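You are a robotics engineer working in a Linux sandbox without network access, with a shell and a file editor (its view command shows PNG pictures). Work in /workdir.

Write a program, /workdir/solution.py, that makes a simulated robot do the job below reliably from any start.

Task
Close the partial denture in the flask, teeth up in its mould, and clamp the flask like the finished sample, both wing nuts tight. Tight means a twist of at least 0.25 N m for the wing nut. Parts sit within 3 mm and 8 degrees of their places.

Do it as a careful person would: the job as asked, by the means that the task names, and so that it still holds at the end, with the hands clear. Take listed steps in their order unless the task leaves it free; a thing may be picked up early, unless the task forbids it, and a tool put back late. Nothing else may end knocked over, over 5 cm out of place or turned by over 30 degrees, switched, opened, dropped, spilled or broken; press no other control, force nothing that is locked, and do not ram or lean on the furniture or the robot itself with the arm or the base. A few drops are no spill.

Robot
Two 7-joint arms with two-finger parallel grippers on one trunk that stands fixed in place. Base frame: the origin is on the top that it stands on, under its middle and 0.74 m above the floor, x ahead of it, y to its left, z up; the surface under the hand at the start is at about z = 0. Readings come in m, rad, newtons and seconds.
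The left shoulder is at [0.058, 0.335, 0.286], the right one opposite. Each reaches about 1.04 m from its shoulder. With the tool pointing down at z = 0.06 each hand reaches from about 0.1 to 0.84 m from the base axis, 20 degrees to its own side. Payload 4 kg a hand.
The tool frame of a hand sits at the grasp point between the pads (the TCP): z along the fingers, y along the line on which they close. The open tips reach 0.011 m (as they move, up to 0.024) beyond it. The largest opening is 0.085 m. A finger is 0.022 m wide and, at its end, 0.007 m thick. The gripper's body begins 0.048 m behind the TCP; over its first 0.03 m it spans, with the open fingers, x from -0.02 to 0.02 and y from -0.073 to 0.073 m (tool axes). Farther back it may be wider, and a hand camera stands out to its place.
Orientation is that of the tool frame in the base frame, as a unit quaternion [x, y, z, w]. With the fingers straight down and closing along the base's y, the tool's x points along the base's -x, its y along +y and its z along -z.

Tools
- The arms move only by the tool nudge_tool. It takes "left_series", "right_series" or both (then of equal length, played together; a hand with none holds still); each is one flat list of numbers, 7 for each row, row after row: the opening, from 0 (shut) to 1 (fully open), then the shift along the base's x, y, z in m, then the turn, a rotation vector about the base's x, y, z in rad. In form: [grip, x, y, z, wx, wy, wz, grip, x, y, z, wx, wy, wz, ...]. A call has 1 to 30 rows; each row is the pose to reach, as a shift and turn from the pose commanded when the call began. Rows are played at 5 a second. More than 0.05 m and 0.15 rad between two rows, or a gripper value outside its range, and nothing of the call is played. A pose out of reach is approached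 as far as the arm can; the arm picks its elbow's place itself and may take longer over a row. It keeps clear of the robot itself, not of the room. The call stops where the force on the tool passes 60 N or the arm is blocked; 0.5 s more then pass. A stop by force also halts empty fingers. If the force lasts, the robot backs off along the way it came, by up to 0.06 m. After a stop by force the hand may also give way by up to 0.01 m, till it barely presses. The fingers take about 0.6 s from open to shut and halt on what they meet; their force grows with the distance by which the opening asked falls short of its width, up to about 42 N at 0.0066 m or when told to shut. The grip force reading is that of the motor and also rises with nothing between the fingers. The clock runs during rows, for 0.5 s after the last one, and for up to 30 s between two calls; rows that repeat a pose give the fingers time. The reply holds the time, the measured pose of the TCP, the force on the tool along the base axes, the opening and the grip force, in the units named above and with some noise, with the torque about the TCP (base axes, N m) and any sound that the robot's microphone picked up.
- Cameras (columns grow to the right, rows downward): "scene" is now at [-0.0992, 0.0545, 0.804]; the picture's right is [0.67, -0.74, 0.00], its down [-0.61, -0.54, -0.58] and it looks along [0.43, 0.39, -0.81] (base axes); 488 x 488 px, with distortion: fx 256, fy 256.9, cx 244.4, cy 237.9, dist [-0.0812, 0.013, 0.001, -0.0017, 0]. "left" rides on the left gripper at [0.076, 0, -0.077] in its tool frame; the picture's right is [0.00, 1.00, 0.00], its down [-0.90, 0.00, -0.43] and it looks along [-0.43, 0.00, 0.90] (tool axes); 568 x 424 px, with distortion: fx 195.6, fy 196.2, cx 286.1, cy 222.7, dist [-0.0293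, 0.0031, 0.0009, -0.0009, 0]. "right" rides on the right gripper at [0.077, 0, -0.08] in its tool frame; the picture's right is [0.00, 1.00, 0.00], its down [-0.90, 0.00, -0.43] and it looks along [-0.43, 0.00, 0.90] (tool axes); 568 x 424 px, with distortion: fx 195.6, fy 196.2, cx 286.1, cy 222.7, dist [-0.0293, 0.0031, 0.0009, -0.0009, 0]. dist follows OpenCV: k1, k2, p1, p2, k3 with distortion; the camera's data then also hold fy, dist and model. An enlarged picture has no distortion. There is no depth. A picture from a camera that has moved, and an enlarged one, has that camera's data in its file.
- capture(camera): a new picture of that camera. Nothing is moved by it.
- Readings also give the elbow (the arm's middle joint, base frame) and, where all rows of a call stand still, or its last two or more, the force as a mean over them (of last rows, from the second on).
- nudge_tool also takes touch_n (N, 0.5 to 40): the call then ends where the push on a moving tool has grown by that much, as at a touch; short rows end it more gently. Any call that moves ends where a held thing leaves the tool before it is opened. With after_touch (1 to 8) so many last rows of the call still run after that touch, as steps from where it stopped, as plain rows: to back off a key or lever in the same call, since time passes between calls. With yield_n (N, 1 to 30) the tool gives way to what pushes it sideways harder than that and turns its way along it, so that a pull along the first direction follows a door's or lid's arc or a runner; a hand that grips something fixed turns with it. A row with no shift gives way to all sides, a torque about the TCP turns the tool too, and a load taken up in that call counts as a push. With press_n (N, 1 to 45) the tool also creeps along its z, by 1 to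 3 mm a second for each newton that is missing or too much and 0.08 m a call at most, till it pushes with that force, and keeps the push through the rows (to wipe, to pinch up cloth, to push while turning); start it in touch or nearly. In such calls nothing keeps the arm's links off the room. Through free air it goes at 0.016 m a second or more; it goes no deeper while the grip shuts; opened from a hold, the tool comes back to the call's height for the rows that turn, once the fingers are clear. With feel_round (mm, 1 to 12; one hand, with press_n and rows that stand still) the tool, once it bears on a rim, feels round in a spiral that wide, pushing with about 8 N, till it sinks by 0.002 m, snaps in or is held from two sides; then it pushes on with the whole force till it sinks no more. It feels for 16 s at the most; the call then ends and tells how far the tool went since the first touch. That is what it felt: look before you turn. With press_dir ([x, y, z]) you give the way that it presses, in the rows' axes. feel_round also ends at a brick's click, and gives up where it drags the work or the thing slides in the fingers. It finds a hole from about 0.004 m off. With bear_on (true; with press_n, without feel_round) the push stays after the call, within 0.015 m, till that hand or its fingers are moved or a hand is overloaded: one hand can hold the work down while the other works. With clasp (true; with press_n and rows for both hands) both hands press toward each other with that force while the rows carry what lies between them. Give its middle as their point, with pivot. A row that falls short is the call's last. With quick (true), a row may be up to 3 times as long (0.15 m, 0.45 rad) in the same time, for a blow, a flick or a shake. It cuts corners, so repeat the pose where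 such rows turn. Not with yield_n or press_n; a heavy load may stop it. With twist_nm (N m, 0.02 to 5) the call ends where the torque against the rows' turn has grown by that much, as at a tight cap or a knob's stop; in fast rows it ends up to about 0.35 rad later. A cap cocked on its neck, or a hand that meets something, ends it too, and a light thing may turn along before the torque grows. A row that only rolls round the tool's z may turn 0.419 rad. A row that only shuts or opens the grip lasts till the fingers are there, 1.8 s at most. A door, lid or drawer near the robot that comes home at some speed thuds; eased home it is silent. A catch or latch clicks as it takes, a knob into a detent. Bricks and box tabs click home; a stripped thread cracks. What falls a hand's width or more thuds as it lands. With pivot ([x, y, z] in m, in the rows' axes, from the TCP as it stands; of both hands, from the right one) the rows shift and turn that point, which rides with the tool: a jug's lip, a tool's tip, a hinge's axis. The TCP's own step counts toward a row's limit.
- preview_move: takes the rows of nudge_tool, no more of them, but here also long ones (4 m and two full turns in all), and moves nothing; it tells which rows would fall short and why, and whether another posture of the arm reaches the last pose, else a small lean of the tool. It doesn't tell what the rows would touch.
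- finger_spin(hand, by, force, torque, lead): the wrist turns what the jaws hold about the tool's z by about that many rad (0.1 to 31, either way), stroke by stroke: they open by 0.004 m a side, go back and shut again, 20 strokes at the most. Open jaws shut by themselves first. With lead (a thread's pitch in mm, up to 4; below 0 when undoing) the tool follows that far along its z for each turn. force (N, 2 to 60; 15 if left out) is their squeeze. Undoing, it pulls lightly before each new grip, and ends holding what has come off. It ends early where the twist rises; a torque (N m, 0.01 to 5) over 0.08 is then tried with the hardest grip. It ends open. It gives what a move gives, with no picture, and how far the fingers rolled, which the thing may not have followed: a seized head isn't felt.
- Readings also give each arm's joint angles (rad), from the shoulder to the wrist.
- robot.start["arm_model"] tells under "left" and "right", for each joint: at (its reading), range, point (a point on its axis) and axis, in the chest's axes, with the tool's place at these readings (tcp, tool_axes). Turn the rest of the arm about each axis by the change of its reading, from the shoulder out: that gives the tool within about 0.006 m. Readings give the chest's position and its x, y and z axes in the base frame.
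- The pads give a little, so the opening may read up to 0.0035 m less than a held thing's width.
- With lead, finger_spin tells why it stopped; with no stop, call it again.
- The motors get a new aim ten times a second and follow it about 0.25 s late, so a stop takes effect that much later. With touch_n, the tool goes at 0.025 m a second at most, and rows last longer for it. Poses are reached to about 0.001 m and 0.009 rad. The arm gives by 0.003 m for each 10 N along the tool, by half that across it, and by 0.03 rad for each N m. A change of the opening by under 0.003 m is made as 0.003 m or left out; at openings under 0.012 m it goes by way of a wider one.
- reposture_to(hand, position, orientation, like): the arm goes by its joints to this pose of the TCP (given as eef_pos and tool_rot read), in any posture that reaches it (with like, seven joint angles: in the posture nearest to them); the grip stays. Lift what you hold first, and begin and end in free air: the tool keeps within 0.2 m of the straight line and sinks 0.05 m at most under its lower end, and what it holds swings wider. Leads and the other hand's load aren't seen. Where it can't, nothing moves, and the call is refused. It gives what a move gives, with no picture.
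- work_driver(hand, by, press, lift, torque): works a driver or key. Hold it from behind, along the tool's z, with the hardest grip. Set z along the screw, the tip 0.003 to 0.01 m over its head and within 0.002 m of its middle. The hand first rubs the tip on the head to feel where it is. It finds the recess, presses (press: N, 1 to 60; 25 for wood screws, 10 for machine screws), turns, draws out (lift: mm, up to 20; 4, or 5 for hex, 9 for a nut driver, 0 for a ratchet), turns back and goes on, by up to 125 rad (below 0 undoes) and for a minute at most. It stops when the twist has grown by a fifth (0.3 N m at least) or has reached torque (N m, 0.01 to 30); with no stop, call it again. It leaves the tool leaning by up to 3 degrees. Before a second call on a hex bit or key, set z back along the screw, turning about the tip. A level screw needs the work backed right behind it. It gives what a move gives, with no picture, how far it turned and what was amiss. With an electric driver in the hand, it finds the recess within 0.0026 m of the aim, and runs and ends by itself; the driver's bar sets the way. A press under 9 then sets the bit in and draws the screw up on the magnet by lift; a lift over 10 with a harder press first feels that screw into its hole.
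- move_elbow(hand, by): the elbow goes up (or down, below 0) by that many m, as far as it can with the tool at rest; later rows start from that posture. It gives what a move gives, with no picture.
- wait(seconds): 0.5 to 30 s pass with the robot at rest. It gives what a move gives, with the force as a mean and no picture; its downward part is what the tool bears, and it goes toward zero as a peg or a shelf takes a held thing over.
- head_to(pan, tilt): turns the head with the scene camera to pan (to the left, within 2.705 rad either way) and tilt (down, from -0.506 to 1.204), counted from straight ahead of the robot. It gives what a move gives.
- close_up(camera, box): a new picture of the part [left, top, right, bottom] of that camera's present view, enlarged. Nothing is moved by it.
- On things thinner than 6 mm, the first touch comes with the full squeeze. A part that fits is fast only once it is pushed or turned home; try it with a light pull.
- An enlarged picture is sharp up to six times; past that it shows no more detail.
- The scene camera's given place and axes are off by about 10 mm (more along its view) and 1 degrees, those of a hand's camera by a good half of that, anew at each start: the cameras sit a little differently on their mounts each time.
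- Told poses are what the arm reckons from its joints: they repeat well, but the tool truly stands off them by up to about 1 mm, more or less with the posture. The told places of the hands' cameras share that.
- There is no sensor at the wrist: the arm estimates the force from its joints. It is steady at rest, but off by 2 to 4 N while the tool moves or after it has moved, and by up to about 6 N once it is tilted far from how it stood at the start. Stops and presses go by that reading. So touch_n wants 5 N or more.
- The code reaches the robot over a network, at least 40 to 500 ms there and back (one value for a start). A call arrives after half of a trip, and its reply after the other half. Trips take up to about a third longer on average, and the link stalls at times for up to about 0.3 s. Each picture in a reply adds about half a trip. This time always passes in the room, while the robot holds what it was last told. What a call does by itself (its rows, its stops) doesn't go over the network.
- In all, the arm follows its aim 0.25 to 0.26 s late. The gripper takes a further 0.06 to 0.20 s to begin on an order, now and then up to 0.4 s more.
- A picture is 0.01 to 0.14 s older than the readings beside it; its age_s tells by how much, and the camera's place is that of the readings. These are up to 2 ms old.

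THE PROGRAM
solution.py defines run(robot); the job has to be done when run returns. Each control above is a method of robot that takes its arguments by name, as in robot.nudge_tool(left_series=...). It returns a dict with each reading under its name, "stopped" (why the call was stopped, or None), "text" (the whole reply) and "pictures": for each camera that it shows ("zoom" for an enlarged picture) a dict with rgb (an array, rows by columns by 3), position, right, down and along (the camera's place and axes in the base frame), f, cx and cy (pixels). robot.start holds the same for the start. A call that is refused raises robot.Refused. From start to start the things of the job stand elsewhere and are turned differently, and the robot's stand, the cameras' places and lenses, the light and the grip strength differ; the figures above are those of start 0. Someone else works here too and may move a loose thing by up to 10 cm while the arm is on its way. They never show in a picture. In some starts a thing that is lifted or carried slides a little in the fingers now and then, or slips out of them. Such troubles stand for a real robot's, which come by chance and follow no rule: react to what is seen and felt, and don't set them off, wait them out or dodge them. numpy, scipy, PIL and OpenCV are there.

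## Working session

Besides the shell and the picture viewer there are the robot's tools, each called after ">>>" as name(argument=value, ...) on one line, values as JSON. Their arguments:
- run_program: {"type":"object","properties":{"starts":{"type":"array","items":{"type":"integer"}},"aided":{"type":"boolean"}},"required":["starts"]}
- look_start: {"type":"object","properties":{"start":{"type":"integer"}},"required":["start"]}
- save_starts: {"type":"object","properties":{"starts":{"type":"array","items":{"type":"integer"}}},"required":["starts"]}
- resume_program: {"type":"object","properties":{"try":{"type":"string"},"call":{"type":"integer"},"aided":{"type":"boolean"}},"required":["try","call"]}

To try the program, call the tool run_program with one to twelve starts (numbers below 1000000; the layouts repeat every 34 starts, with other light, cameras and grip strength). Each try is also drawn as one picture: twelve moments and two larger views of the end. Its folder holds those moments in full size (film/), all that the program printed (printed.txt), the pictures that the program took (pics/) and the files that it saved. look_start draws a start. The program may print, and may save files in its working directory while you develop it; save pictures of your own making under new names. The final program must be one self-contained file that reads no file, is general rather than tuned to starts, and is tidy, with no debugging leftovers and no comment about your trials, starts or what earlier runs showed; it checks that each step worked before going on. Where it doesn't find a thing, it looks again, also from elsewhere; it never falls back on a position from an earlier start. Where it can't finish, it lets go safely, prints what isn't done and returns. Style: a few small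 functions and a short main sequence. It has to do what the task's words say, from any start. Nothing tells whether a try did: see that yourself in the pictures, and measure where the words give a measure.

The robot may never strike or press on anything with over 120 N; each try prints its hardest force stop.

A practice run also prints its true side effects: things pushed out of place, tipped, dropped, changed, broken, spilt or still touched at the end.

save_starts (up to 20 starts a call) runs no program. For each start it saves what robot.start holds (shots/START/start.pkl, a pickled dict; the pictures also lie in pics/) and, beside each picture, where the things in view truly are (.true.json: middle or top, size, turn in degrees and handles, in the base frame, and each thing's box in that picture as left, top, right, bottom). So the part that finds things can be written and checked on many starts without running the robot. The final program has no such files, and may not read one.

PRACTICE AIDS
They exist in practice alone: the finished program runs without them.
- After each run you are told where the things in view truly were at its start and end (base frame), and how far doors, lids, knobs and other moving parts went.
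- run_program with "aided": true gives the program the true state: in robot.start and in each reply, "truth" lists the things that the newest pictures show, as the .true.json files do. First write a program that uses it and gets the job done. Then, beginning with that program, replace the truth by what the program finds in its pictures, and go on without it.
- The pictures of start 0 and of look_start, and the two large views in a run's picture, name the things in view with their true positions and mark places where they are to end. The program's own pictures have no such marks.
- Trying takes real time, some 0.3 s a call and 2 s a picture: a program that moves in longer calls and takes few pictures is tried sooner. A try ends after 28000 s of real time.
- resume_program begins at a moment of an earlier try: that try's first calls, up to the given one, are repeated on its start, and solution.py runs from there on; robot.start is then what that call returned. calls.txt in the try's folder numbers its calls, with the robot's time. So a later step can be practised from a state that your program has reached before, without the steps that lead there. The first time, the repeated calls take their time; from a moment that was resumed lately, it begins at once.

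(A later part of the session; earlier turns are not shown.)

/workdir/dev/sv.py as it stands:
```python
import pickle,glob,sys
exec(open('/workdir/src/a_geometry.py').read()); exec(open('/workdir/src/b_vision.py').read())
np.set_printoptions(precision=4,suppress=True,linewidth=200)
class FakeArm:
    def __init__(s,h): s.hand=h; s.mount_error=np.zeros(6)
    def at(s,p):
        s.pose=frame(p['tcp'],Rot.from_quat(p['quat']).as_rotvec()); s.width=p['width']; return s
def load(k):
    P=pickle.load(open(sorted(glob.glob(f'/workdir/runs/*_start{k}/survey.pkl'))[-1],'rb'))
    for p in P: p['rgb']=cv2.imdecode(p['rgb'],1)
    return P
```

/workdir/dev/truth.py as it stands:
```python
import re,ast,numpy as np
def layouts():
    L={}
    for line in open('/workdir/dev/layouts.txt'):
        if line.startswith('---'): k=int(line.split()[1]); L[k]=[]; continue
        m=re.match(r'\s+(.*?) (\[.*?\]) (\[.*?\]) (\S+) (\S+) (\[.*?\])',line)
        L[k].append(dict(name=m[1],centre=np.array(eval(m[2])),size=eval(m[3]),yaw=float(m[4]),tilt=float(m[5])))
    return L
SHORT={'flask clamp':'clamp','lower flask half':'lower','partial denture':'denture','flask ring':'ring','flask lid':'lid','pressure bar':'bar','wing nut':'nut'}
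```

```bash
cd /workdir; cat dev/t7.py; grep LOST runs/029_start0/log.txt | cut -c200-420; sed -n '/295.6 MOVE/,/335.1/p' runs/029_start0/log.txt | grep -v LOST | cut -c1-160
```

```text
# offline planning on the true layouts, without previews
exec(open('/workdir/dev/sv.py').read()); exec(open('/workdir/dev/truth.py').read())
for f in ('c_arm','d_scene','e_plan'): exec(open(f'/workdir/src/{f}.py').read())
import time,types
make_way=lambda *a:None; L=layouts(); Arm.reaches=lambda s,*p:True
def setup(k,robot=None):
    robot=robot or types.SimpleNamespace(start=pickle.load(open(f'/workdir/shots/{k}/start.pkl','rb'))); b=Bench(robot); fam=1 if k in(8,9,13,17) else 2 if k in (20,23,27,30) else 0
    ref={0:5,1:9,2:20}[fam]; S=[t for t in L[k] if t['name']=='finished sample']; sh=np.zeros(3)
    if fam==0: t0=[t for t in L[k] if 'shirt' in t['name']]; sh=(S[0]['centre']-(.104,.52,.049)) if S else t0[0]['centre']-(.352,-.105,.031); sh[2]=0
    H,table=pickle.load(open(f'/workdir/dev/map{fam}.pkl','rb')); roll=lambda A:np.roll(A,tuple(np.round(sh[:2]/CELL).astype(int)),(0,1)); b.others,b.table=roll(H),roll(table)
    for t in L[k]:
        n=SHORT.get(t['name'])
        if n:
            p=next(p for p in b.parts if n in p.kind.name and not p.seen); p.rest=p.kind.rests[n=='nut']; p.pose=flat(*t['centre'][:2],np.radians(t['yaw']))@p.rest.pose; p.seen=True
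    t=S[0] if S else dict(centre=np.array((.104,.52,0))+sh,yaw=105); b.sample.pose=flat(*t['centre'][:2],np.radians(t['yaw'])); b.sample.seen=True
    return b
if __name__=='__main__':
  if sys.argv[1]=='maps':
    for fam,k in enumerate((0,13,20)):
        A=load(k); V=[]
        for h in ('left','right'):
            a=FakeArm(h); PV=[View(a.at(p),p) for p in A if p['tag'][0]=='finger' and p['hand']==h][:2]
            if PV: find_mount(a,PV); V+=[View(a.at(p),p) for p in A if p['tag'][0]=='station' and p['hand']==h]
        H=carve(V); parts=[Part(k) for k in (stack(0),SAMPLE,LOWER,RING,LID,BAR,DENTURE,NUT,NUT)]; identify(V,H,parts,[]); table,O=obstacles(H,parts); pickle.dump((O,table),open(f'dev/map{fam}.pkl','wb'))
    sys.exit()
  for k in map(int,sys.argv[1:]):
    b=setup(k); t=time.time(); choose_worker(b); out=[]
    for p in b.parts:
        for i in range(4):
            if p.seated or (p is b.clamp and can_work(b.room([p]),b.worker,p.pose)): break
            try: m=next_move(b,p)
            except Trouble as e: out.append(p.kind.name[-4:]+' FAIL'); p.seated=True; p.pose=p.seat if p.base else p.pose; break
            if m.rest is None: p.pose=m.goal; p.seated=True
            else:
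                if m.rest is p.rest: q=m.arm.polar(p.pose@m.grip.pose); out.append(f"{p.kind.name[-4:]}:{m.arm.name[0]} w{m.grip.width*1e3:.0f} l{np.degrees(q[4]):.0f} t{np.degrees(q[3]):.0f} d{norm(m.goal[:2,3]-p.pose[:2,3])*100:.0f}")
                p.pose,p.rest=m.result,m.rest
    print(k,b.worker.name[0],round(time.time()-t),'; '.join(out),flush=True)
, 0.06], 0), ('sure bar', [0.382, 0.344, 0.005], 0), ('wing nut', [0.307, 0.577, 0.009], 90), ('wing nut', [0.353, 0.73, 0.009], 90)]
 295.6 MOVE pressure bar left seat w22 r0.30 tw-86 lean-0 -> r0.46 tw-35 [426.6 599.8 67.0 | -178.6 0.0 0.0] (real 423s, previews 40)
 305.0   at left [359.2 319.8 80.8 | -87.5 -0.2 180.0] [-20.  26. -28. 131.  26.  28.  59.] elbow 0.67
 305.0   o019 sure bar 0.67 [359.9 320.4 -0.4 | 92.4 0.0 0.0] err [-0.1  1.4 -0.2] yaw 0 tilt 0
 312.8   picked w 0.0221
 314.9     reply nudge_tool ['stopped in row 7 (left hand): the held thing left the tool; the commanded pose is now the measured one']
 314.9 PRINT Trouble: the pressure bar slipped out of the fingers
 323.1   at left [362.7 155.2 329.2 | 60.0 0.2 179.9] [ 18.   6. -14.  96.   1.  78. -91.] elbow 0.7
 328.9   at left [402.2 402.4 330.2 | 101.9 -0.1 -179.9] [ -6.   6.   7.  96.  -1.  78. -89.] elbow 0.7
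 334.1   at left [266.0 612.9 329.6 | 144.0 -0.1 -180.0] [-29.   6.  28.  97.  -3.  78. -87.] elbow 0.7
 335.1 IDENT 18 views
```

```bash
cd /workdir && wc -l src/*.py dev/*.py && cat build.sh && cat src/a_geometry.py src/c_arm.py
```

```text
   234 src/a_geometry.py
   175 src/b_vision.py
   187 src/c_arm.py
   241 src/d_scene.py
   278 src/e_plan.py
   339 src/f_job.py
    24 dev/cal0.py
    41 dev/collect.py
    14 dev/ed.py
    71 dev/fit1.py
    14 dev/fit2.py
    30 dev/geo.py
    13 dev/layouts.py
    41 dev/lib0.py
    17 dev/map.py
   123 dev/mech.py
    13 dev/mont.py
    13 dev/o1.py
    20 dev/pad.py
    54 dev/pad2.py
     6 dev/pk.py
    42 dev/shapes.py
    17 dev/solve_mount.py
    11 dev/sv.py
    11 dev/t1.py
    15 dev/t10.py
    12 dev/t2.py
    46 dev/t3.py
    26 dev/t4.py
    17 dev/t5.py
    17 dev/t6.py
    37 dev/t7.py
    29 dev/t8.py
    29 dev/t9.py
   115 dev/tail.py
     9 dev/truth.py
   100 dev/vis.py
    27 dev/x_rep.py
  2508 total
#!/bin/sh
cd /workdir; cat src/[a-z]_*.py > solution.py
if [ "$1" != final ]; then cat dev/tail.py $2 >> solution.py; fi
python -c "import ast;ast.parse(open('/workdir/solution.py').read())" && wc -l solution.py
"""Closes the partial denture in its flask and clamps the flask with the bar and both wing nuts.

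The parts are found with the hand cameras by fitting their known shapes to the edges in the
pictures. Poses are 4 x 4 matrices in the base frame; lengths are in m, shapes are drawn in mm.
"""
from dataclasses import dataclass, field
from functools import cache, lru_cache
from itertools import islice, product

import cv2
import numpy as np
from numpy.linalg import inv, norm
from scipy.ndimage import binary_fill_holes, maximum_filter1d
from scipy.spatial.transform import Rotation as Rot


class Trouble(Exception):
    """A step did not work out; it may be tried again."""


# ---------------------------------------------------------------- poses

def frame(place=(0, 0, 0), turn=(0, 0, 0)):
    pose = np.eye(4)
    pose[:3, 3], pose[:3, :3] = place, Rot.from_rotvec(turn).as_matrix()
    return pose


def flat(x, y, yaw, z=0.0):
    return frame((x, y, z), (0, 0, yaw))


def down(place, yaw, lean=0.0):
    """The tool pointing down; a positive lean turns it about its closing line, camera uppermost."""
    return frame(place, (0, 0, yaw)) @ frame(turn=(0, np.pi + lean, 0))


def shifted(pose, step):
    return frame(step) @ pose


def raised(pose, height):
    return shifted(pose, (0, 0, height))


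def apply(pose, points):
    return np.asarray(points) @ pose[:3, :3].T + pose[:3, 3]


def change(a, b):
    """The shift and the rotation vector, in base axes, that take pose a to pose b."""
    return np.r_[b[:3, 3] - a[:3, 3], Rot.from_matrix(b[:3, :3] @ a[:3, :3].T).as_rotvec()]


def changed(pose, by):
    return frame(pose[:3, 3] + by[:3], by[3:]) @ frame(-pose[:3, 3]) @ pose


def heading(pose):
    return np.arctan2(-pose[0, 1], pose[1, 1])


def levelled(pose, height=0.0):
    return flat(*pose[:2, 3], heading(pose), height)


def wrap(angle):
    return (angle + np.pi) % (2 * np.pi) - np.pi


def unit(v):
    return v / np.maximum(norm(v, axis=-1, keepdims=True), 1e-12)


HALF_TURN = flat(0, 0, np.pi)


# ---------------------------------------------------------------- shapes

def rounded(corners, radius, steps=3):
    corners, t = np.array(corners, float), np.linspace(0, 1, steps + 1)[:, None]
    return np.vstack([b + radius * ((1 - t) ** 2 * unit(a - b) + t ** 2 * unit(c - b))
                      for a, b, c in zip(np.roll(corners, 1, 0), corners, np.roll(corners, -1, 0))])


def oblong(a, b, radius, narrow=None, steps=3):
    narrow = narrow or b
    return rounded([(a, -b), (a, b), (-a, narrow), (-a, -narrow)], radius, steps)


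def circle(radius, x=0.0):
    t = np.arange(20) * np.pi / 10
    return np.c_[x + radius * np.cos(t), radius * np.sin(t)]


def loft(*levels, foot=False, top=False):
    """The faces that join outlines, each given with its height."""
    rings = [np.c_[outline, np.full(len(outline), z)] for outline, z in levels]
    walls = [np.array([a[i - 1], a[i], b[i], b[i - 1]])
             for a, b in zip(rings, rings[1:]) for i in range(len(a))]
    return walls + [rings[0][::-1]] * foot + [rings[-1]] * top


def lathe(x, *profile, top=False):
    return loft(*[(circle(radius, x), z) for radius, z in profile], top=top)


def triangles(faces):
    return np.array([(f[0], f[i], f[i + 1]) for f in faces for i in range(1, len(f) - 1)]) / 1000


class Shape:
    """A mesh, with points along its edges and the normals of the two faces that meet there."""

    def __init__(self, faces, spacing):
        edges, rows = {}, []
        for face in faces:
            ahead = np.roll(face, -1, 0)
            normal = unit(np.cross(face, ahead).sum(0))
            for a, b in zip(face, ahead):
                edges.setdefault(frozenset((tuple(a.round(4)), tuple(b.round(4)))), [a, b]).append(normal)
        for a, b, *normals in edges.values():
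            count = max(1, round(norm(b - a) / spacing))
            sharp = len(normals) == 1 or normals[0] @ normals[-1] < 0.8
            rows += [np.r_[(a + (b - a) * (i + 0.5) / count) / 1000, unit(b - a), normals[0], normals[-1], sharp]
                     for i in range(count)]
        self.points, self.tangents, self.left, self.right, sharp = np.hsplit(np.array(rows), [3, 6, 9, 12])
        self.sharp, self.triangles = sharp[:, 0] > 0, triangles(faces)


def flask_wall(low, high):
    outer, inset = oblong(39, 28, 14), oblong(38, 27, 13.4)
    return (inset, low), (outer, low + 1), (outer, high - 1), (inset, high)


def clamp_faces():
    faces = loft((oblong(74, 40, 8.2), 0.3), (oblong(74, 40, 8.2), 11.7), top=True)
    faces += loft((oblong(44, 33, 2), 12), (oblong(44, 33, 2), 15.7), (oblong(41.7, 30.7, 0.3), 16),
                  (oblong(40, 29, 0.3), 14.6), (oblong(40, 29, 0.3), 12))
    for x in (-58, 58):
        faces += lathe(x, (3.6, 12), (3.6, 65)) + lathe(x, (4, 65), (4, 92.6), (3, 93.6), top=True)
    return faces


def mould_faces(*surround):
    hollow = oblong(18.6, 8.35, 2.5, 5.25)
    return loft(*surround, (oblong(19.4, 9.15, 3, 6.05), 22), (hollow, 20.9), (hollow, 17.8), top=True)


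def lower_faces():
    faces = loft(*flask_wall(0, 22), (oblong(26, 21, 7), 22), foot=True) + mould_faces((oblong(25.99, 21, 7), 22))
    for x in (-32.5, 32.5):
        faces += lathe(x, (2.45, 22), (2.45, 30.6), (1.25, 32), top=True)
    return faces


def denture_faces():
    gum = oblong(18.05, 7.65, 2.65, 4.65)
    faces = loft((gum, 0.3), (gum, 6), (oblong(16.8, 6.4, 2.15, 3.4), 7.2), foot=True, top=True)
    for x, a, b in ((-14, 3.3, 3.95), (-7, 3.3, 3.95), (1.8, 5.25, 4.9), (12.2, 5.25, 4.9)):
        tooth = oblong(a, b, 0.95 * min(a, b), steps=4)
        faces += loft(*[(k * tooth + (x, 0), z) for k, z in
                        ((0.94, 7.2), (1, 9.8), (0.97, 12.2), (0.84, 14.1), (0.6, 14.9), (0.2, 15.1))], top=True)
    return faces


def ring_faces():
    window, mouth = oblong(26, 21, 7), oblong(26.8, 21.8, 7.5)
    faces = loft((mouth, 0), *flask_wall(0, 24), (mouth, 24), (window, 23.2), (window, 0.8), (mouth, 0))
    return faces + [f for x in (-32.5, 32.5) for f in lathe(x, (3.8, 24), (2.7, 22.9))]


def lid_faces():
    plug = oblong(25, 20, 7)
    return loft((plug, 0), (plug, 6), foot=True) + loft(*flask_wall(6, 15), foot=True, top=True)


def bar_faces():
    faces = loft((oblong(71, 11, 6.4), 0.3), (oblong(71, 11, 6.4), 9.8), foot=True, top=True)
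    return faces + [f for x in (-58, 58) for f in lathe(x, (5.1, 10), (4.4, 9.3))]


def nut_faces():
    faces = lathe(0, (7.9, 0), (8.5, 0.6), (8.5, 11.4), (7.9, 12), (5.2, 12), (4.3, 11.1), (4.3, 0.9), (5.2, 0), (7.9, 0))
    rim = np.array([(8.3, 1.8), (15, 5), (20, 15), (18, 21), (12, 20), (7.6, 12)])
    side = np.array([(8.3, 2.7), (14.4, 5.6), (19.1, 15), (17.4, 20.1), (12.5, 19.3), (8.3, 11.6)])
    wing = loft((side, -1.7), (rim, -0.9), (rim, 0.9), (side, 1.7), foot=True, top=True)
    return faces + [f[:, [0, 2, 1]] * (s, -s, 1) for s in (1, -1) for f in wing]


def stack_faces(count):
    """The clamp with so many parts in their places."""
    layers = [(clamp_faces, 0, 0), (lower_faces, 0, 12), (denture_faces, 0, 30), (ring_faces, 0, 34),
              (lid_faces, 0, 52), (bar_faces, 0, 67), (nut_faces, -58, 77), (nut_faces, 58, 77)]
    return [face + (x, 0, z) for faces, x, z in layers[:count + 1] if faces is not denture_faces for face in faces()]


def fingertip(width):
    """How far the fingertips reach beyond the TCP at this opening."""
    return np.sqrt(0.0575 ** 2 - (width / 2 - 0.0055) ** 2) - 0.033


def finger_triangles(width):
    """Both fingers, a little enlarged, in the tool frame."""
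    y, z = 500 * width, 1000 * fingertip(width)
    sections = ((20, 0, 36, z - 70), (20, 0, 24, z - 42), (12, -0.5, 16, z - 36), (12, -0.5, 8.5, z + 1))
    finger = loft(*[(np.array([(a, y + b), (a, y + c), (-a, y + c), (-a, y + b)]), h) for a, b, c, h in sections],
                  foot=True, top=True)
    return triangles(finger + [f * (-1, -1, 1) for f in finger])


def pad_edges(width):
    """Points and tangents, in the tool frame, of the edges of both finger pads that the camera sees."""
    lines = [((10.9, y, -4.9), (10.9, y, -37.5)) for y in (0.05, 1.55, 6.65)]
    lines += [((10.9, y, -37.5), (-10.9, y, -37.5)) for y in (0, 1.5)]
    lines += [((-10.9, 0.05, -4.9), (-10.9, 0.05, -37.5)), ((6, 0.07, 0), (-6, 0.07, 0)),
              ((10.23, 0.07, -2.45), (10.23, 6.7, -2.45))]
    a, b = np.array(lines).transpose(1, 0, 2) / 1000
    points = (a + np.linspace(0.08, 0.92, 14)[:, None, None] * (b - a)).reshape(-1, 3)
    points, tangents = points + (0, width / 2, fingertip(width)), np.tile(unit(b - a), (14, 1))
    return np.vstack([points, points * (1, -1, 1)]), np.vstack([tangents, tangents * (1, -1, 1)])


@cache
def hand_points(width):
    """Points on the fingers, the gripper's body, its camera and the wrist, in the tool frame."""
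    y, tip = 500 * width, 1000 * fingertip(width)
    finger = [(x, y + out, tip - back) for x, back in ((-6, 0), (6, 0), *product((-11, 11), (5, 15, 25, 35))) for out in (0, 8)]
    links = [(x, k * (y + out), tip - back) for x in (-20, -10, 0, 10, 20) for out, back in ((24, 42), (31, 58), (31, 78))
             for k in (np.linspace(0, 1, 8) if back > 50 else (0.6, 0.8, 1))]
    body = [(*p, -back) for back in range(85, 360, 15) for p in circle(38 if back < 170 else 48)]
    camera = [(*(p + (81, 0)), -88 + 30 * np.sin(up)) for up in np.linspace(-1.4, 1.4, 9) for p in circle(30 * np.cos(up))]
    side = np.array(finger + links)
    return np.vstack([side, side * (1, -1, 1), body, camera]) / 1000


# ---------------------------------------------------------------- the arms

UPPER_ARM, FOREARM, HAND = 0.421, 0.314, 0.309      # the hand reaches from the wrist's centre to the TCP
WIDEST = 0.085


def between(a, b, step, swing):
    """Poses on the straight way from a to b, b included."""
    by = change(a, b)
    count = int(max(norm(by[:3]) / step, norm(by[3:]) / swing)) + 1
    return [changed(a, by * i / count) for i in range(1, count + 1)]


class Arm:
    def __init__(self, robot, name):
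        self.robot, self.name, self.readings = robot, name, robot.start
        self.model = {key: np.array(value) for key, value in robot.start["arm_model"][name].items()}
        self.chest = frame(robot.start["chest position"])
        self.column = self.model["point"][0, :2]
        self.side = np.sign(self.column[1])
        self.opening, self.mount_error, self.calibrated = WIDEST, np.zeros(6), False
        self.load = self.grip = None

    def call(self, control, **arguments):
        reply = getattr(self.robot, control)(**arguments)
        if f"{self.name}_width" in reply:
            self.readings = reply
        return reply

    def read(self, what):
        return self.readings[f"{self.name}_{what}"]

    @property
    def pose(self):
        return frame(self.read("eef_pos"), Rot.from_quat(self.read("tool_rot")).as_rotvec())

    @property
    def width(self):
        return self.read("width")

    @property
    def joints(self):
        return np.array(self.read("joint angles"))

    @property
    def twist(self):
        return self.wound(self.pose, self.joints)

    def wound(self, pose, joints):
        """The tool's twist, not wrapped but counted as the last joint counts."""
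        near = -self.side * joints[6]
        return near + wrap(self.polar(pose)[3] - near)

    def series(self, steps):
        return {f"{self.name}_series": [float(v) for step in steps for v in (self.opening / WIDEST, *step)]}

    def nudge(self, steps, **options):
        """Plays one call's rows and tells whether it was stopped; raises Trouble if the load is lost."""
        stopped = self.call("nudge_tool", **self.series(steps), **options)["stopped"]
        if self.load and self.width < self.grip.width - 0.005:
            part, self.load = self.load, None
            part.pose, part.seen = self.pose @ inv(self.grip.pose), False
            raise Trouble(f"the {part.kind.name} slipped out of the fingers")
        return stopped

    def play(self, poses, **options):
        start = self.pose
        for i in range(0, len(poses), 20):
            if self.nudge([change(start, pose) for pose in poses[i:i + 20]], **options):
                return True
            start = poses[i:i + 20][-1]
        return False

    def follow(self, poses, **options):
        """Goes through the poses, and raises Trouble unless it arrives."""
        stopped = self.play(poses + poses[-1:], **options)
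        gap = change(self.pose, poses[-1])
        if stopped or norm(gap[:3]) > 0.005 or norm(gap[3:]) > 0.04:
            raise Trouble(f"the {self.name} hand was held up on its way")

    def move(self, goal, step=0.03, **options):
        self.follow(between(self.pose, goal, step, 0.12), **options)

    def settle(self, goal):
        for _ in range(2):
            gap = change(self.pose, goal)
            if norm(gap[:3]) > 0.0004 or norm(gap[3:]) > 0.008:
                self.move(goal)

    def sink(self, depth, touch=6, step=0.003):
        """Goes straight down, until it touches something at the latest."""
        return self.play(between(self.pose, raised(self.pose, -depth), step, 1), touch_n=touch)

    def roll(self, angle, rise=0.0, rest=0, **options):
        """Turns the tool, which points down, about its own axis."""
        count = int(abs(angle) / 0.41) + 1
        shares = np.minimum(np.arange(1, count + rest + 1) / count, 1)
        return self.nudge(shares[:, None] * (0, 0, rise, 0, 0, angle), **options)

    def jaws(self, opening):
        self.opening = min(opening, WIDEST)
        self.nudge(np.zeros((2, 6)))

    def picture(self, box):
        return View(self, self.call("close_up", camera=self.name, box=[float(v) for v in box])["pictures"]["zoom"])

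    def look(self, points, margin=12):
        """An enlarged picture of the place where these points are."""
        whole = self.robot.start["pictures"][self.name]
        axes = np.array([whole["right"], whole["down"], whole["along"]])
        then = frame(self.robot.start[f"{self.name}_eef_pos"],
                     Rot.from_quat(self.robot.start[f"{self.name}_tool_rot"]).as_rotvec())
        seen = (apply(then, apply(inv(self.pose), points) - self.mount_error[:3]) - whole["position"]) @ axes.T
        size = np.array(whole["rgb"].shape[1::-1])
        pixels = np.clip((whole["cx"], whole["cy"]) + whole["f"] * seen[:, :2] / np.maximum(seen[:, 2:], 0.01), 0, size)
        half = size * min(0.5, max(1 / 12, *((np.ptp(pixels, axis=0) / 2 + margin) / size)))
        middle = np.clip((pixels.min(0) + pixels.max(0)) / 2, half, size - half)
        return self.picture(np.r_[middle - half, middle + half])

    def calibrate(self):
        views = []
        for opening in (0.05, 0.02):
            self.jaws(opening)
            views.append(self.look(apply(self.pose, pad_edges(opening)[0]), margin=30))
        self.jaws(WIDEST)
        self.calibrated = find_mount(self, views) > 0.5

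    def polar(self, pose):
        """The wrist's radius and bearing about the column, the TCP's height, the tool's twist and lean."""
        x, y = apply(pose, (0, 0, -HAND))[:2] - self.column
        bearing = np.arctan2(y, x)
        return np.array([np.hypot(x, y), bearing, pose[2, 3], wrap(heading(pose) - bearing - np.pi),
                         np.arctan2(pose[2, 0], -pose[2, 2])])

    def pose_at(self, radius, bearing, height, twist, lean):
        turn = down((0, 0, 0), bearing + np.pi + twist, lean)
        x, y = self.column + radius * np.array([np.cos(bearing), np.sin(bearing)]) + HAND * turn[:2, 2]
        return shifted(turn, (x, y, height))

    def station(self, degrees, radius=0.35, twist=90):
        """A pose high over the table, for looking round or for waiting."""
        return self.pose_at(radius, self.side * np.radians(degrees), 0.33, self.side * np.radians(twist), 0)

    def wrist_angles(self, pose):
        """The last three joints' angles for this pose, with the elbow at its highest."""
        x, y, z = apply(inv(self.chest) @ pose, (0, 0, -HAND)) - (*self.column, 0)
        reach = norm((x, y, z))
        bent = np.arccos(np.clip((reach ** 2 + FOREARM ** 2 - UPPER_ARM ** 2) / (2 * reach * FOREARM), -1, 1))
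        m = (frame(turn=(0, -np.arccos(z / reach) - bent, 0)) @ flat(0, 0, -np.arctan2(y, x)) @ pose @ HALF_TURN)
        return np.arctan2(m[1, 2], m[0, 2]), np.arccos(np.clip(m[2, 2], -1, 1)), np.arctan2(m[2, 1], -m[2, 0])

    def foresee(self, joints, path):
        """Joint angles and elbow heights along a path, for the least motion of the joints."""
        model, result = self.model, []
        tool = frame(model["tcp"], Rot.from_matrix(model["tool_axes"].T).as_rotvec())
        for pose in path:
            for _ in range(2):
                turns = Rot.from_rotvec(model["axis"] * (joints - model["at"])[:, None]).as_matrix()
                link, points, axes = self.chest.copy(), np.zeros((7, 3)), np.zeros((7, 3))
                for i, (turn, point) in enumerate(zip(turns, model["point"])):
                    points[i], axes[i] = apply(link, point), link[:3, :3] @ model["axis"][i]
                    link[:3] = np.c_[link[:3, :3] @ turn, apply(link, point - turn @ point)]
                jacobian = np.c_[np.cross(axes, (link @ tool)[:3, 3] - points), axes]
                joints = joints + jacobian @ np.linalg.solve(jacobian.T @ jacobian + 1e-4 * np.eye(6), change(link @ tool, pose))
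            result.append(np.r_[joints, points[3, 2]])
        return np.array(result)

    def raise_elbow(self):
        """Brings the elbow back up if it has swung out to a side."""
        _, bearing, _, _, lean = self.polar(self.pose)
        if abs(lean) < 0.15 and abs((self.read("elbow")[:2] - self.column) @ (-np.sin(bearing), np.cos(bearing))) > 0.14:
            self.call("move_elbow", hand=self.name, by=0.3)

    def reaches(self, *paths):
        """Whether the arm can follow these paths one after the other."""
        steps = [np.zeros(6)]
        for pose in (path[i] for path in paths for i in np.unique(np.linspace(0, len(path) - 1, 15).astype(int))):
            step = change(self.pose, pose)
            axis = unit(step[3:])
            step[3:] += 2 * np.pi * axis * round((steps[-1][3:] - step[3:]) @ axis / (2 * np.pi))
            steps.append(step)
        try:
            return "every row is in reach" in self.robot.preview_move(**self.series(steps[1:]))["text"]
        except self.robot.Refused:
            return False
```

```bash
cd /workdir && cat src/e_plan.py
```

```text
# ---------------------------------------------------------------- planning

HOVER = 0.055       # the hand waits this high over a grip
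SPARE = 0.012       # the jaws open this much wider than what they take


class Bench:
    """The arms, the parts and all else that is known about the table."""

    def __init__(self, robot):
        self.arms = [Arm(robot, "left"), Arm(robot, "right")]
        self.clamp, self.sample = Part(stack(0)), Part(SAMPLE)
        lower = Part(LOWER, self.clamp)
        ring = Part(RING, lower)
        self.bar = Part(BAR, self.clamp)
        self.flask = [lower, Part(DENTURE, lower), ring, Part(LID, ring), self.bar]
        self.nuts = [Part(NUT, self.bar, stud) for stud in STUDS]
        self.parts = [self.clamp, *self.flask, *self.nuts]
        self.table, self.others = None, np.full(CELLS, UNSEEN, np.float32)
        self.worker = None
        eye = robot.start["pictures"]["scene"]
        self.middle = (np.array(eye["position"]) - np.array(eye["along"]) * eye["position"][2] / eye["along"][2])[:2]

    @property
    def things(self):
        return [part for part in self.parts + [self.sample] if part.pose is not None]

    @property
    def stack(self):
        return [self.clamp] + [part for part in self.parts if part.seated]

    def room(self, without=()):
        meshes = [part.mesh for part in self.things if part not in without]
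        return Room(np.maximum(self.others, painted(np.concatenate(meshes))) if meshes else self.others)

    def cover(self, part):
        """The meshes of the other parts nearby, which may hide this one."""
        return [other.mesh for other in self.things if other is not part and other.seen
                and norm(other.pose[:3, 3] - part.pose[:3, 3]) < 0.2]


class Room:
    """The heights over which a hand has to stay, with narrow and with wide margins."""

    def __init__(self, heights):
        self.narrow = np.maximum(heights, grown(heights * (heights > 0.04), 0.006))
        self.wide, self.generous = grown(heights, 0.012), grown(heights, 0.024)

    def cost(self, arm, tool, width):
        """How awkward a pose of the tool is; infinite where the hand can't be."""
        radius, bearing, _, _, lean = arm.polar(tool)
        if not 0.245 < radius < 0.68:
            return np.inf
        swivel, bend, twist = np.abs(arm.wrist_angles(tool))
        if bend > 2 or (abs(lean) > 0.15 and (bend < 0.3 or swivel > 1.9)):
            return np.inf
        points = apply(tool, hand_points(min(WIDEST, width + SPARE)))
        gap = post_gap(points)
        if gap < 0.004 or (points[:, 2] < self.narrow[cells(points)]).any():
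            return np.inf
        close = (points[:, 2] < self.wide[cells(points)]).any()
        return (close + 20 * max(0, 0.04 - gap) + 0.1 * twist ** 2 + 3 * max(0, twist - 2.6) + abs(lean) + 0.1 * swivel
                + 15 * max(0, 0.3 - radius, radius - 0.6) + max(0, -arm.side * bearing - 1.2))


@dataclass
class Grip:
    pose: np.ndarray    # of the tool, in the part's frame
    width: float
    cost: float = 0.0


def grip_for(rest, hold, flip=0.0, lean=0.0):
    x, y, _, width, tip = np.array(hold) / 1000
    corner = down((x, y, tip + 0.005 + 0.006 * abs(np.sin(lean))), np.radians(hold[2]) + flip, lean)
    return Grip(inv(rest.pose) @ corner @ frame((0, 0, 0.005 - fingertip(width))), width, 0.4 * rest.holds.index(hold))


def onward_grips(rest):
    """The grips with which a part that lies so can be put in its place or, at least, be set up."""
    return [grip_for(rest, rest.holds[0], flip) for flip in ((0, np.pi) if rest.upright else (0,))]


def all_grips(rest):
    return [grip_for(rest, hold, flip, lean) for hold in rest.holds for flip in (0, np.pi)
            for lean in np.radians((0, -20, 15, 30, 45, 60))]


def detours(a, b):
    """Ways between two places in an arm's polar coordinates, the plainest first."""
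    upright = [np.array([0.42, p[1], p[2], np.clip(p[3], -2, 2), 0]) for p in (a, b)]
    ahead = (upright[0] + upright[1]) / 2 * (1, 0, 1, 1, 1)
    return ([a, b], [a, np.r_[b[0], a[1], b[2:]], b], [a, np.r_[a[0], b[1], a[2:]], b],
            [a, *upright, b], [a, ahead, b], [a, upright[0], ahead, upright[1], b])


def sweep(arm, knots):
    """Polar coordinates along the knots, close enough together for the rows of a call."""
    line = [knots[0]]
    for a, b in zip(knots, knots[1:]):
        poses = [arm.pose_at(*p) for p in np.linspace(a, b, 9)]
        steps = np.array([change(p, q) for p, q in zip(poses, poses[1:])])
        count = int(8 * max(norm(steps[:, :3], axis=1).max() / 0.04, norm(steps[:, 3:], axis=1).max() / 0.13)) + 1
        line += list(np.linspace(a, b, count + 1)[1:])
    return np.array(line)


@dataclass
class Route:
    path: list
    joints: np.ndarray      # at its end


def path_over(room, arm, knots, start, goal, load):
    """Poses along the knots, high enough for the hand; a load is kept as low as the things below allow."""
    body, line = np.vstack([hand_points(arm.opening), load]), sweep(arm, knots)
    points = np.array([apply(arm.pose_at(*p), body) for p in line])
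    needed = line[:, 2] + (room.generous[cells(points)] + 0.015 - points[..., 2]).max(1)
    line[:, 2] = maximum_filter1d(needed, 3) if len(load) else np.maximum(line[:, 2], needed.max())
    poses = [arm.pose_at(*p) for p in line]
    if post_gap(np.array([apply(pose, body) for pose in poses[1:]])) < 0.002:
        return None
    corners = [start, poses[0], *poses, poses[-1], goal]
    return [pose for a, b in zip(corners, corners[1:]) for pose in between(a, b, 0.045, 0.14)]


def route(room, arm, goal, load=np.zeros((0, 3)), before=None):
    """A way to the goal over all that is in between, on which the arm keeps a good posture; or None.

    It starts where the arm is or, to plan ahead, at the end of the route given as before.
    """
    start, joints = (before.path[-1], before.joints) if before else (arm.pose, arm.joints)
    a, b = arm.polar(start), arm.polar(goal)
    a[3] = arm.wound(start, joints)
    twists = sorted((t for t in b[3] + np.array([0, -2, 2]) * np.pi if abs(t) < 3.7), key=lambda t: abs(t - a[3]) + 2 * abs(t))
    for knots in (way for ways in zip(*[detours(a, np.r_[b[:3], t, b[4]]) for t in twists]) for way in ways):
        path = path_over(room, arm, knots, start, goal, load)
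        if path:
            postures = arm.foresee(joints, path)
            if (postures[:, 5].min() > min(0.06, joints[5] - 0.03) and postures[:, 7].min() > 0.36
                    and arm.reaches(*([before.path] if before else []), path)):
                return Route(path, postures[-1, :7])
    return None


def travel(bench, arm, goal):
    """Takes a hand, with what it holds, over everything to the goal."""
    room = bench.room(without=[arm.load])
    load = load_points(arm.load, arm.grip) if arm.load else np.zeros((0, 3))
    found = route(room, arm, goal, load)
    if not found:
        arm.call("move_elbow", hand=arm.name, by=0.3)
        found = route(room, arm, goal, load)
    if not found:
        raise Trouble(f"the {arm.name} arm found no way to where it was needed")
    arm.follow(found.path)
    arm.raise_elbow()


def make_way(bench, arm):
    """Sends the other arm to wait at its side, unless it is there."""
    other = next(other for other in bench.arms if other is not arm)
    if norm(change(other.pose, other.station(54))[:3]) > 0.02:
        travel(bench, other, other.station(54))


@dataclass
class Move:
    """An arm takes a part with a grip and lets it go at the goal; it should then come to rest as told."""
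    arm: Arm
    grip: Grip
    goal: np.ndarray
    rest: Rest = None       # None for its seat
    result: np.ndarray = None


def load_points(part, grip):
    return apply(inv(grip.pose), part.kind.shape.points[::12])


def first_possible(bench, room, part, takes, moves):
    """The first move that the arm can really make; takes are pairs of arm and grip, moves(take) their moves."""
    costs = [room.cost(arm, part.pose @ grip.pose, grip.width) + grip.cost for arm, grip in takes]
    for i in [i for i in np.argsort(costs) if costs[i] < np.inf][:14]:
        arm, grip = takes[i]
        options = list(islice(moves(arm, grip), 4))
        if not options:
            continue
        make_way(bench, arm)
        there = route(room, arm, part.pose @ grip.pose)
        for move in options if there else ():
            if route(room, arm, move.goal @ grip.pose, load_points(part, grip), there):
                return move
    return None


def seats(part):
    if part.kind is NUT:
        return [part.seat @ flat(0, 0, yaw) for yaw in (np.pi / 2, -np.pi / 2)]
    return [part.seat] + [part.seat @ HALF_TURN] * (part.kind is not DENTURE)


def seating_move(bench, room, part):
    around = bench.room(without=[part, *bench.stack])

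    def moves(arm, grip):
        costs = [(around.cost(arm, seat @ grip.pose, grip.width), seat) for seat in seats(part)]
        return (Move(arm, grip, seat) for cost, seat in sorted(costs, key=lambda c: c[0]) if cost < np.inf)
    return first_possible(bench, room, part, [(bench.worker, grip) for grip in onward_grips(part.rest)], moves)


def can_work(room, arm, clamp):
    """Whether an arm can fill the clamp and turn both nuts where it stands."""
    radii, bearings = np.array([arm.polar(down(apply(clamp, (x, 0, 0)), 0))[:2] for x in STUDS]).T
    if radii.min() < 0.26 or radii.max() > 0.63 or (arm.side * bearings).min() < -1.3:
        return False
    tools = [arm.pose_at(r, b, 0.1, twist, 0) for r, b in zip(radii, bearings) for twist in np.linspace(-2.1, 2.1, 7)]
    tools += [clamp @ down((0, 0, 0.037), yaw) for yaw in (0, np.pi)]
    return (post_gap(np.array([apply(tool, hand_points(0.06)) for tool in tools])) > 0.02
            and all(room.cost(arm, tool, 0.05) < np.inf for tool in tools))


def spots(bench, room, part, rest):
    """Free places where the part, lying so, is handy for the working arm; the nearest first."""
    arm, outline = bench.worker, apply(rest.pose, part.kind.shape.points[::6])
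    places = [arm.column + radius * np.array([np.cos(bearing), np.sin(bearing)])
              for radius in np.arange(0.3, 0.57, 0.035) for bearing in arm.side * np.arange(-1.2, 2.2, 0.035 / radius)]
    places.sort(key=lambda p: norm(p - part.pose[:2, 3]) + 0.3 * norm(p - bench.clamp.pose[:2, 3]))
    yaws = heading(part.pose @ inv(part.rest.pose)) + np.radians(sorted(range(-160, 181, 20), key=abs))
    for place, yaw in product((p for p in places if bench.table[cells(p)] and not room.generous[cells(p)]), yaws):
        level = flat(*place, yaw)
        under = cells(apply(level, outline))
        if bench.table[under].all() and not room.generous[under].any():
            if can_work(room, arm, level) if part is bench.clamp else all(
                    room.cost(arm, level @ rest.pose @ grip.pose, grip.width) < 0.6 for grip in onward_grips(rest)):
                yield level


def table_move(bench, room, part, takes, rest, release):
    """A move to a free spot, where the part is let go in the release pose and comes to the given rest."""
    free = list(islice(spots(bench, room, part, rest), 1500))

    def moves(arm, grip):
        tried = []
        for level in free:
            if all(norm(change(level, other) * (10, 10, 0, 0, 0, 1)) > 1 for other in tried):
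                if room.cost(arm, level @ release @ grip.pose, grip.width) < 0.8 + abs(arm.polar(release @ grip.pose)[4]):
                    tried.append(level)
                    yield Move(arm, grip, level @ release, rest, level @ rest.pose)
    return first_possible(bench, room, part, takes, moves)


def next_move(bench, part):
    """The move that does most for a part: to its seat, else setting it up, else to a handier spot."""
    room, move = bench.room(without=[part]), None
    if not part.rest.upright:
        tipping = frame((0, 0, 0.003), (np.radians(20), 0, 0))
        takes = [(arm, grip) for arm in bench.arms for grip in onward_grips(part.rest)]
        move = table_move(bench, room, part, takes, part.kind.rests[0], tipping)
    elif part is not bench.clamp:
        move = seating_move(bench, room, part)
    takes = list(product(bench.arms, all_grips(part.rest)))
    move = move or table_move(bench, room, part, takes, part.rest, part.rest.pose)
    if not move:
        raise Trouble(f"no way was found to move the {part.kind.name}")
    return move


def choose_worker(bench):
    """The arm that can work at the clamp where it stands, or else that has the most parts in easy reach."""
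    room = bench.room(without=[bench.clamp])

    def merit(arm):
        radii = np.array([norm(part.pose[:2, 3] - arm.column) for part in bench.parts])
        return 10 * can_work(room, arm, bench.clamp.pose) + ((radii > 0.25) & (radii < 0.65)).sum() - radii.mean()
    bench.worker = max(bench.arms, key=merit)
```

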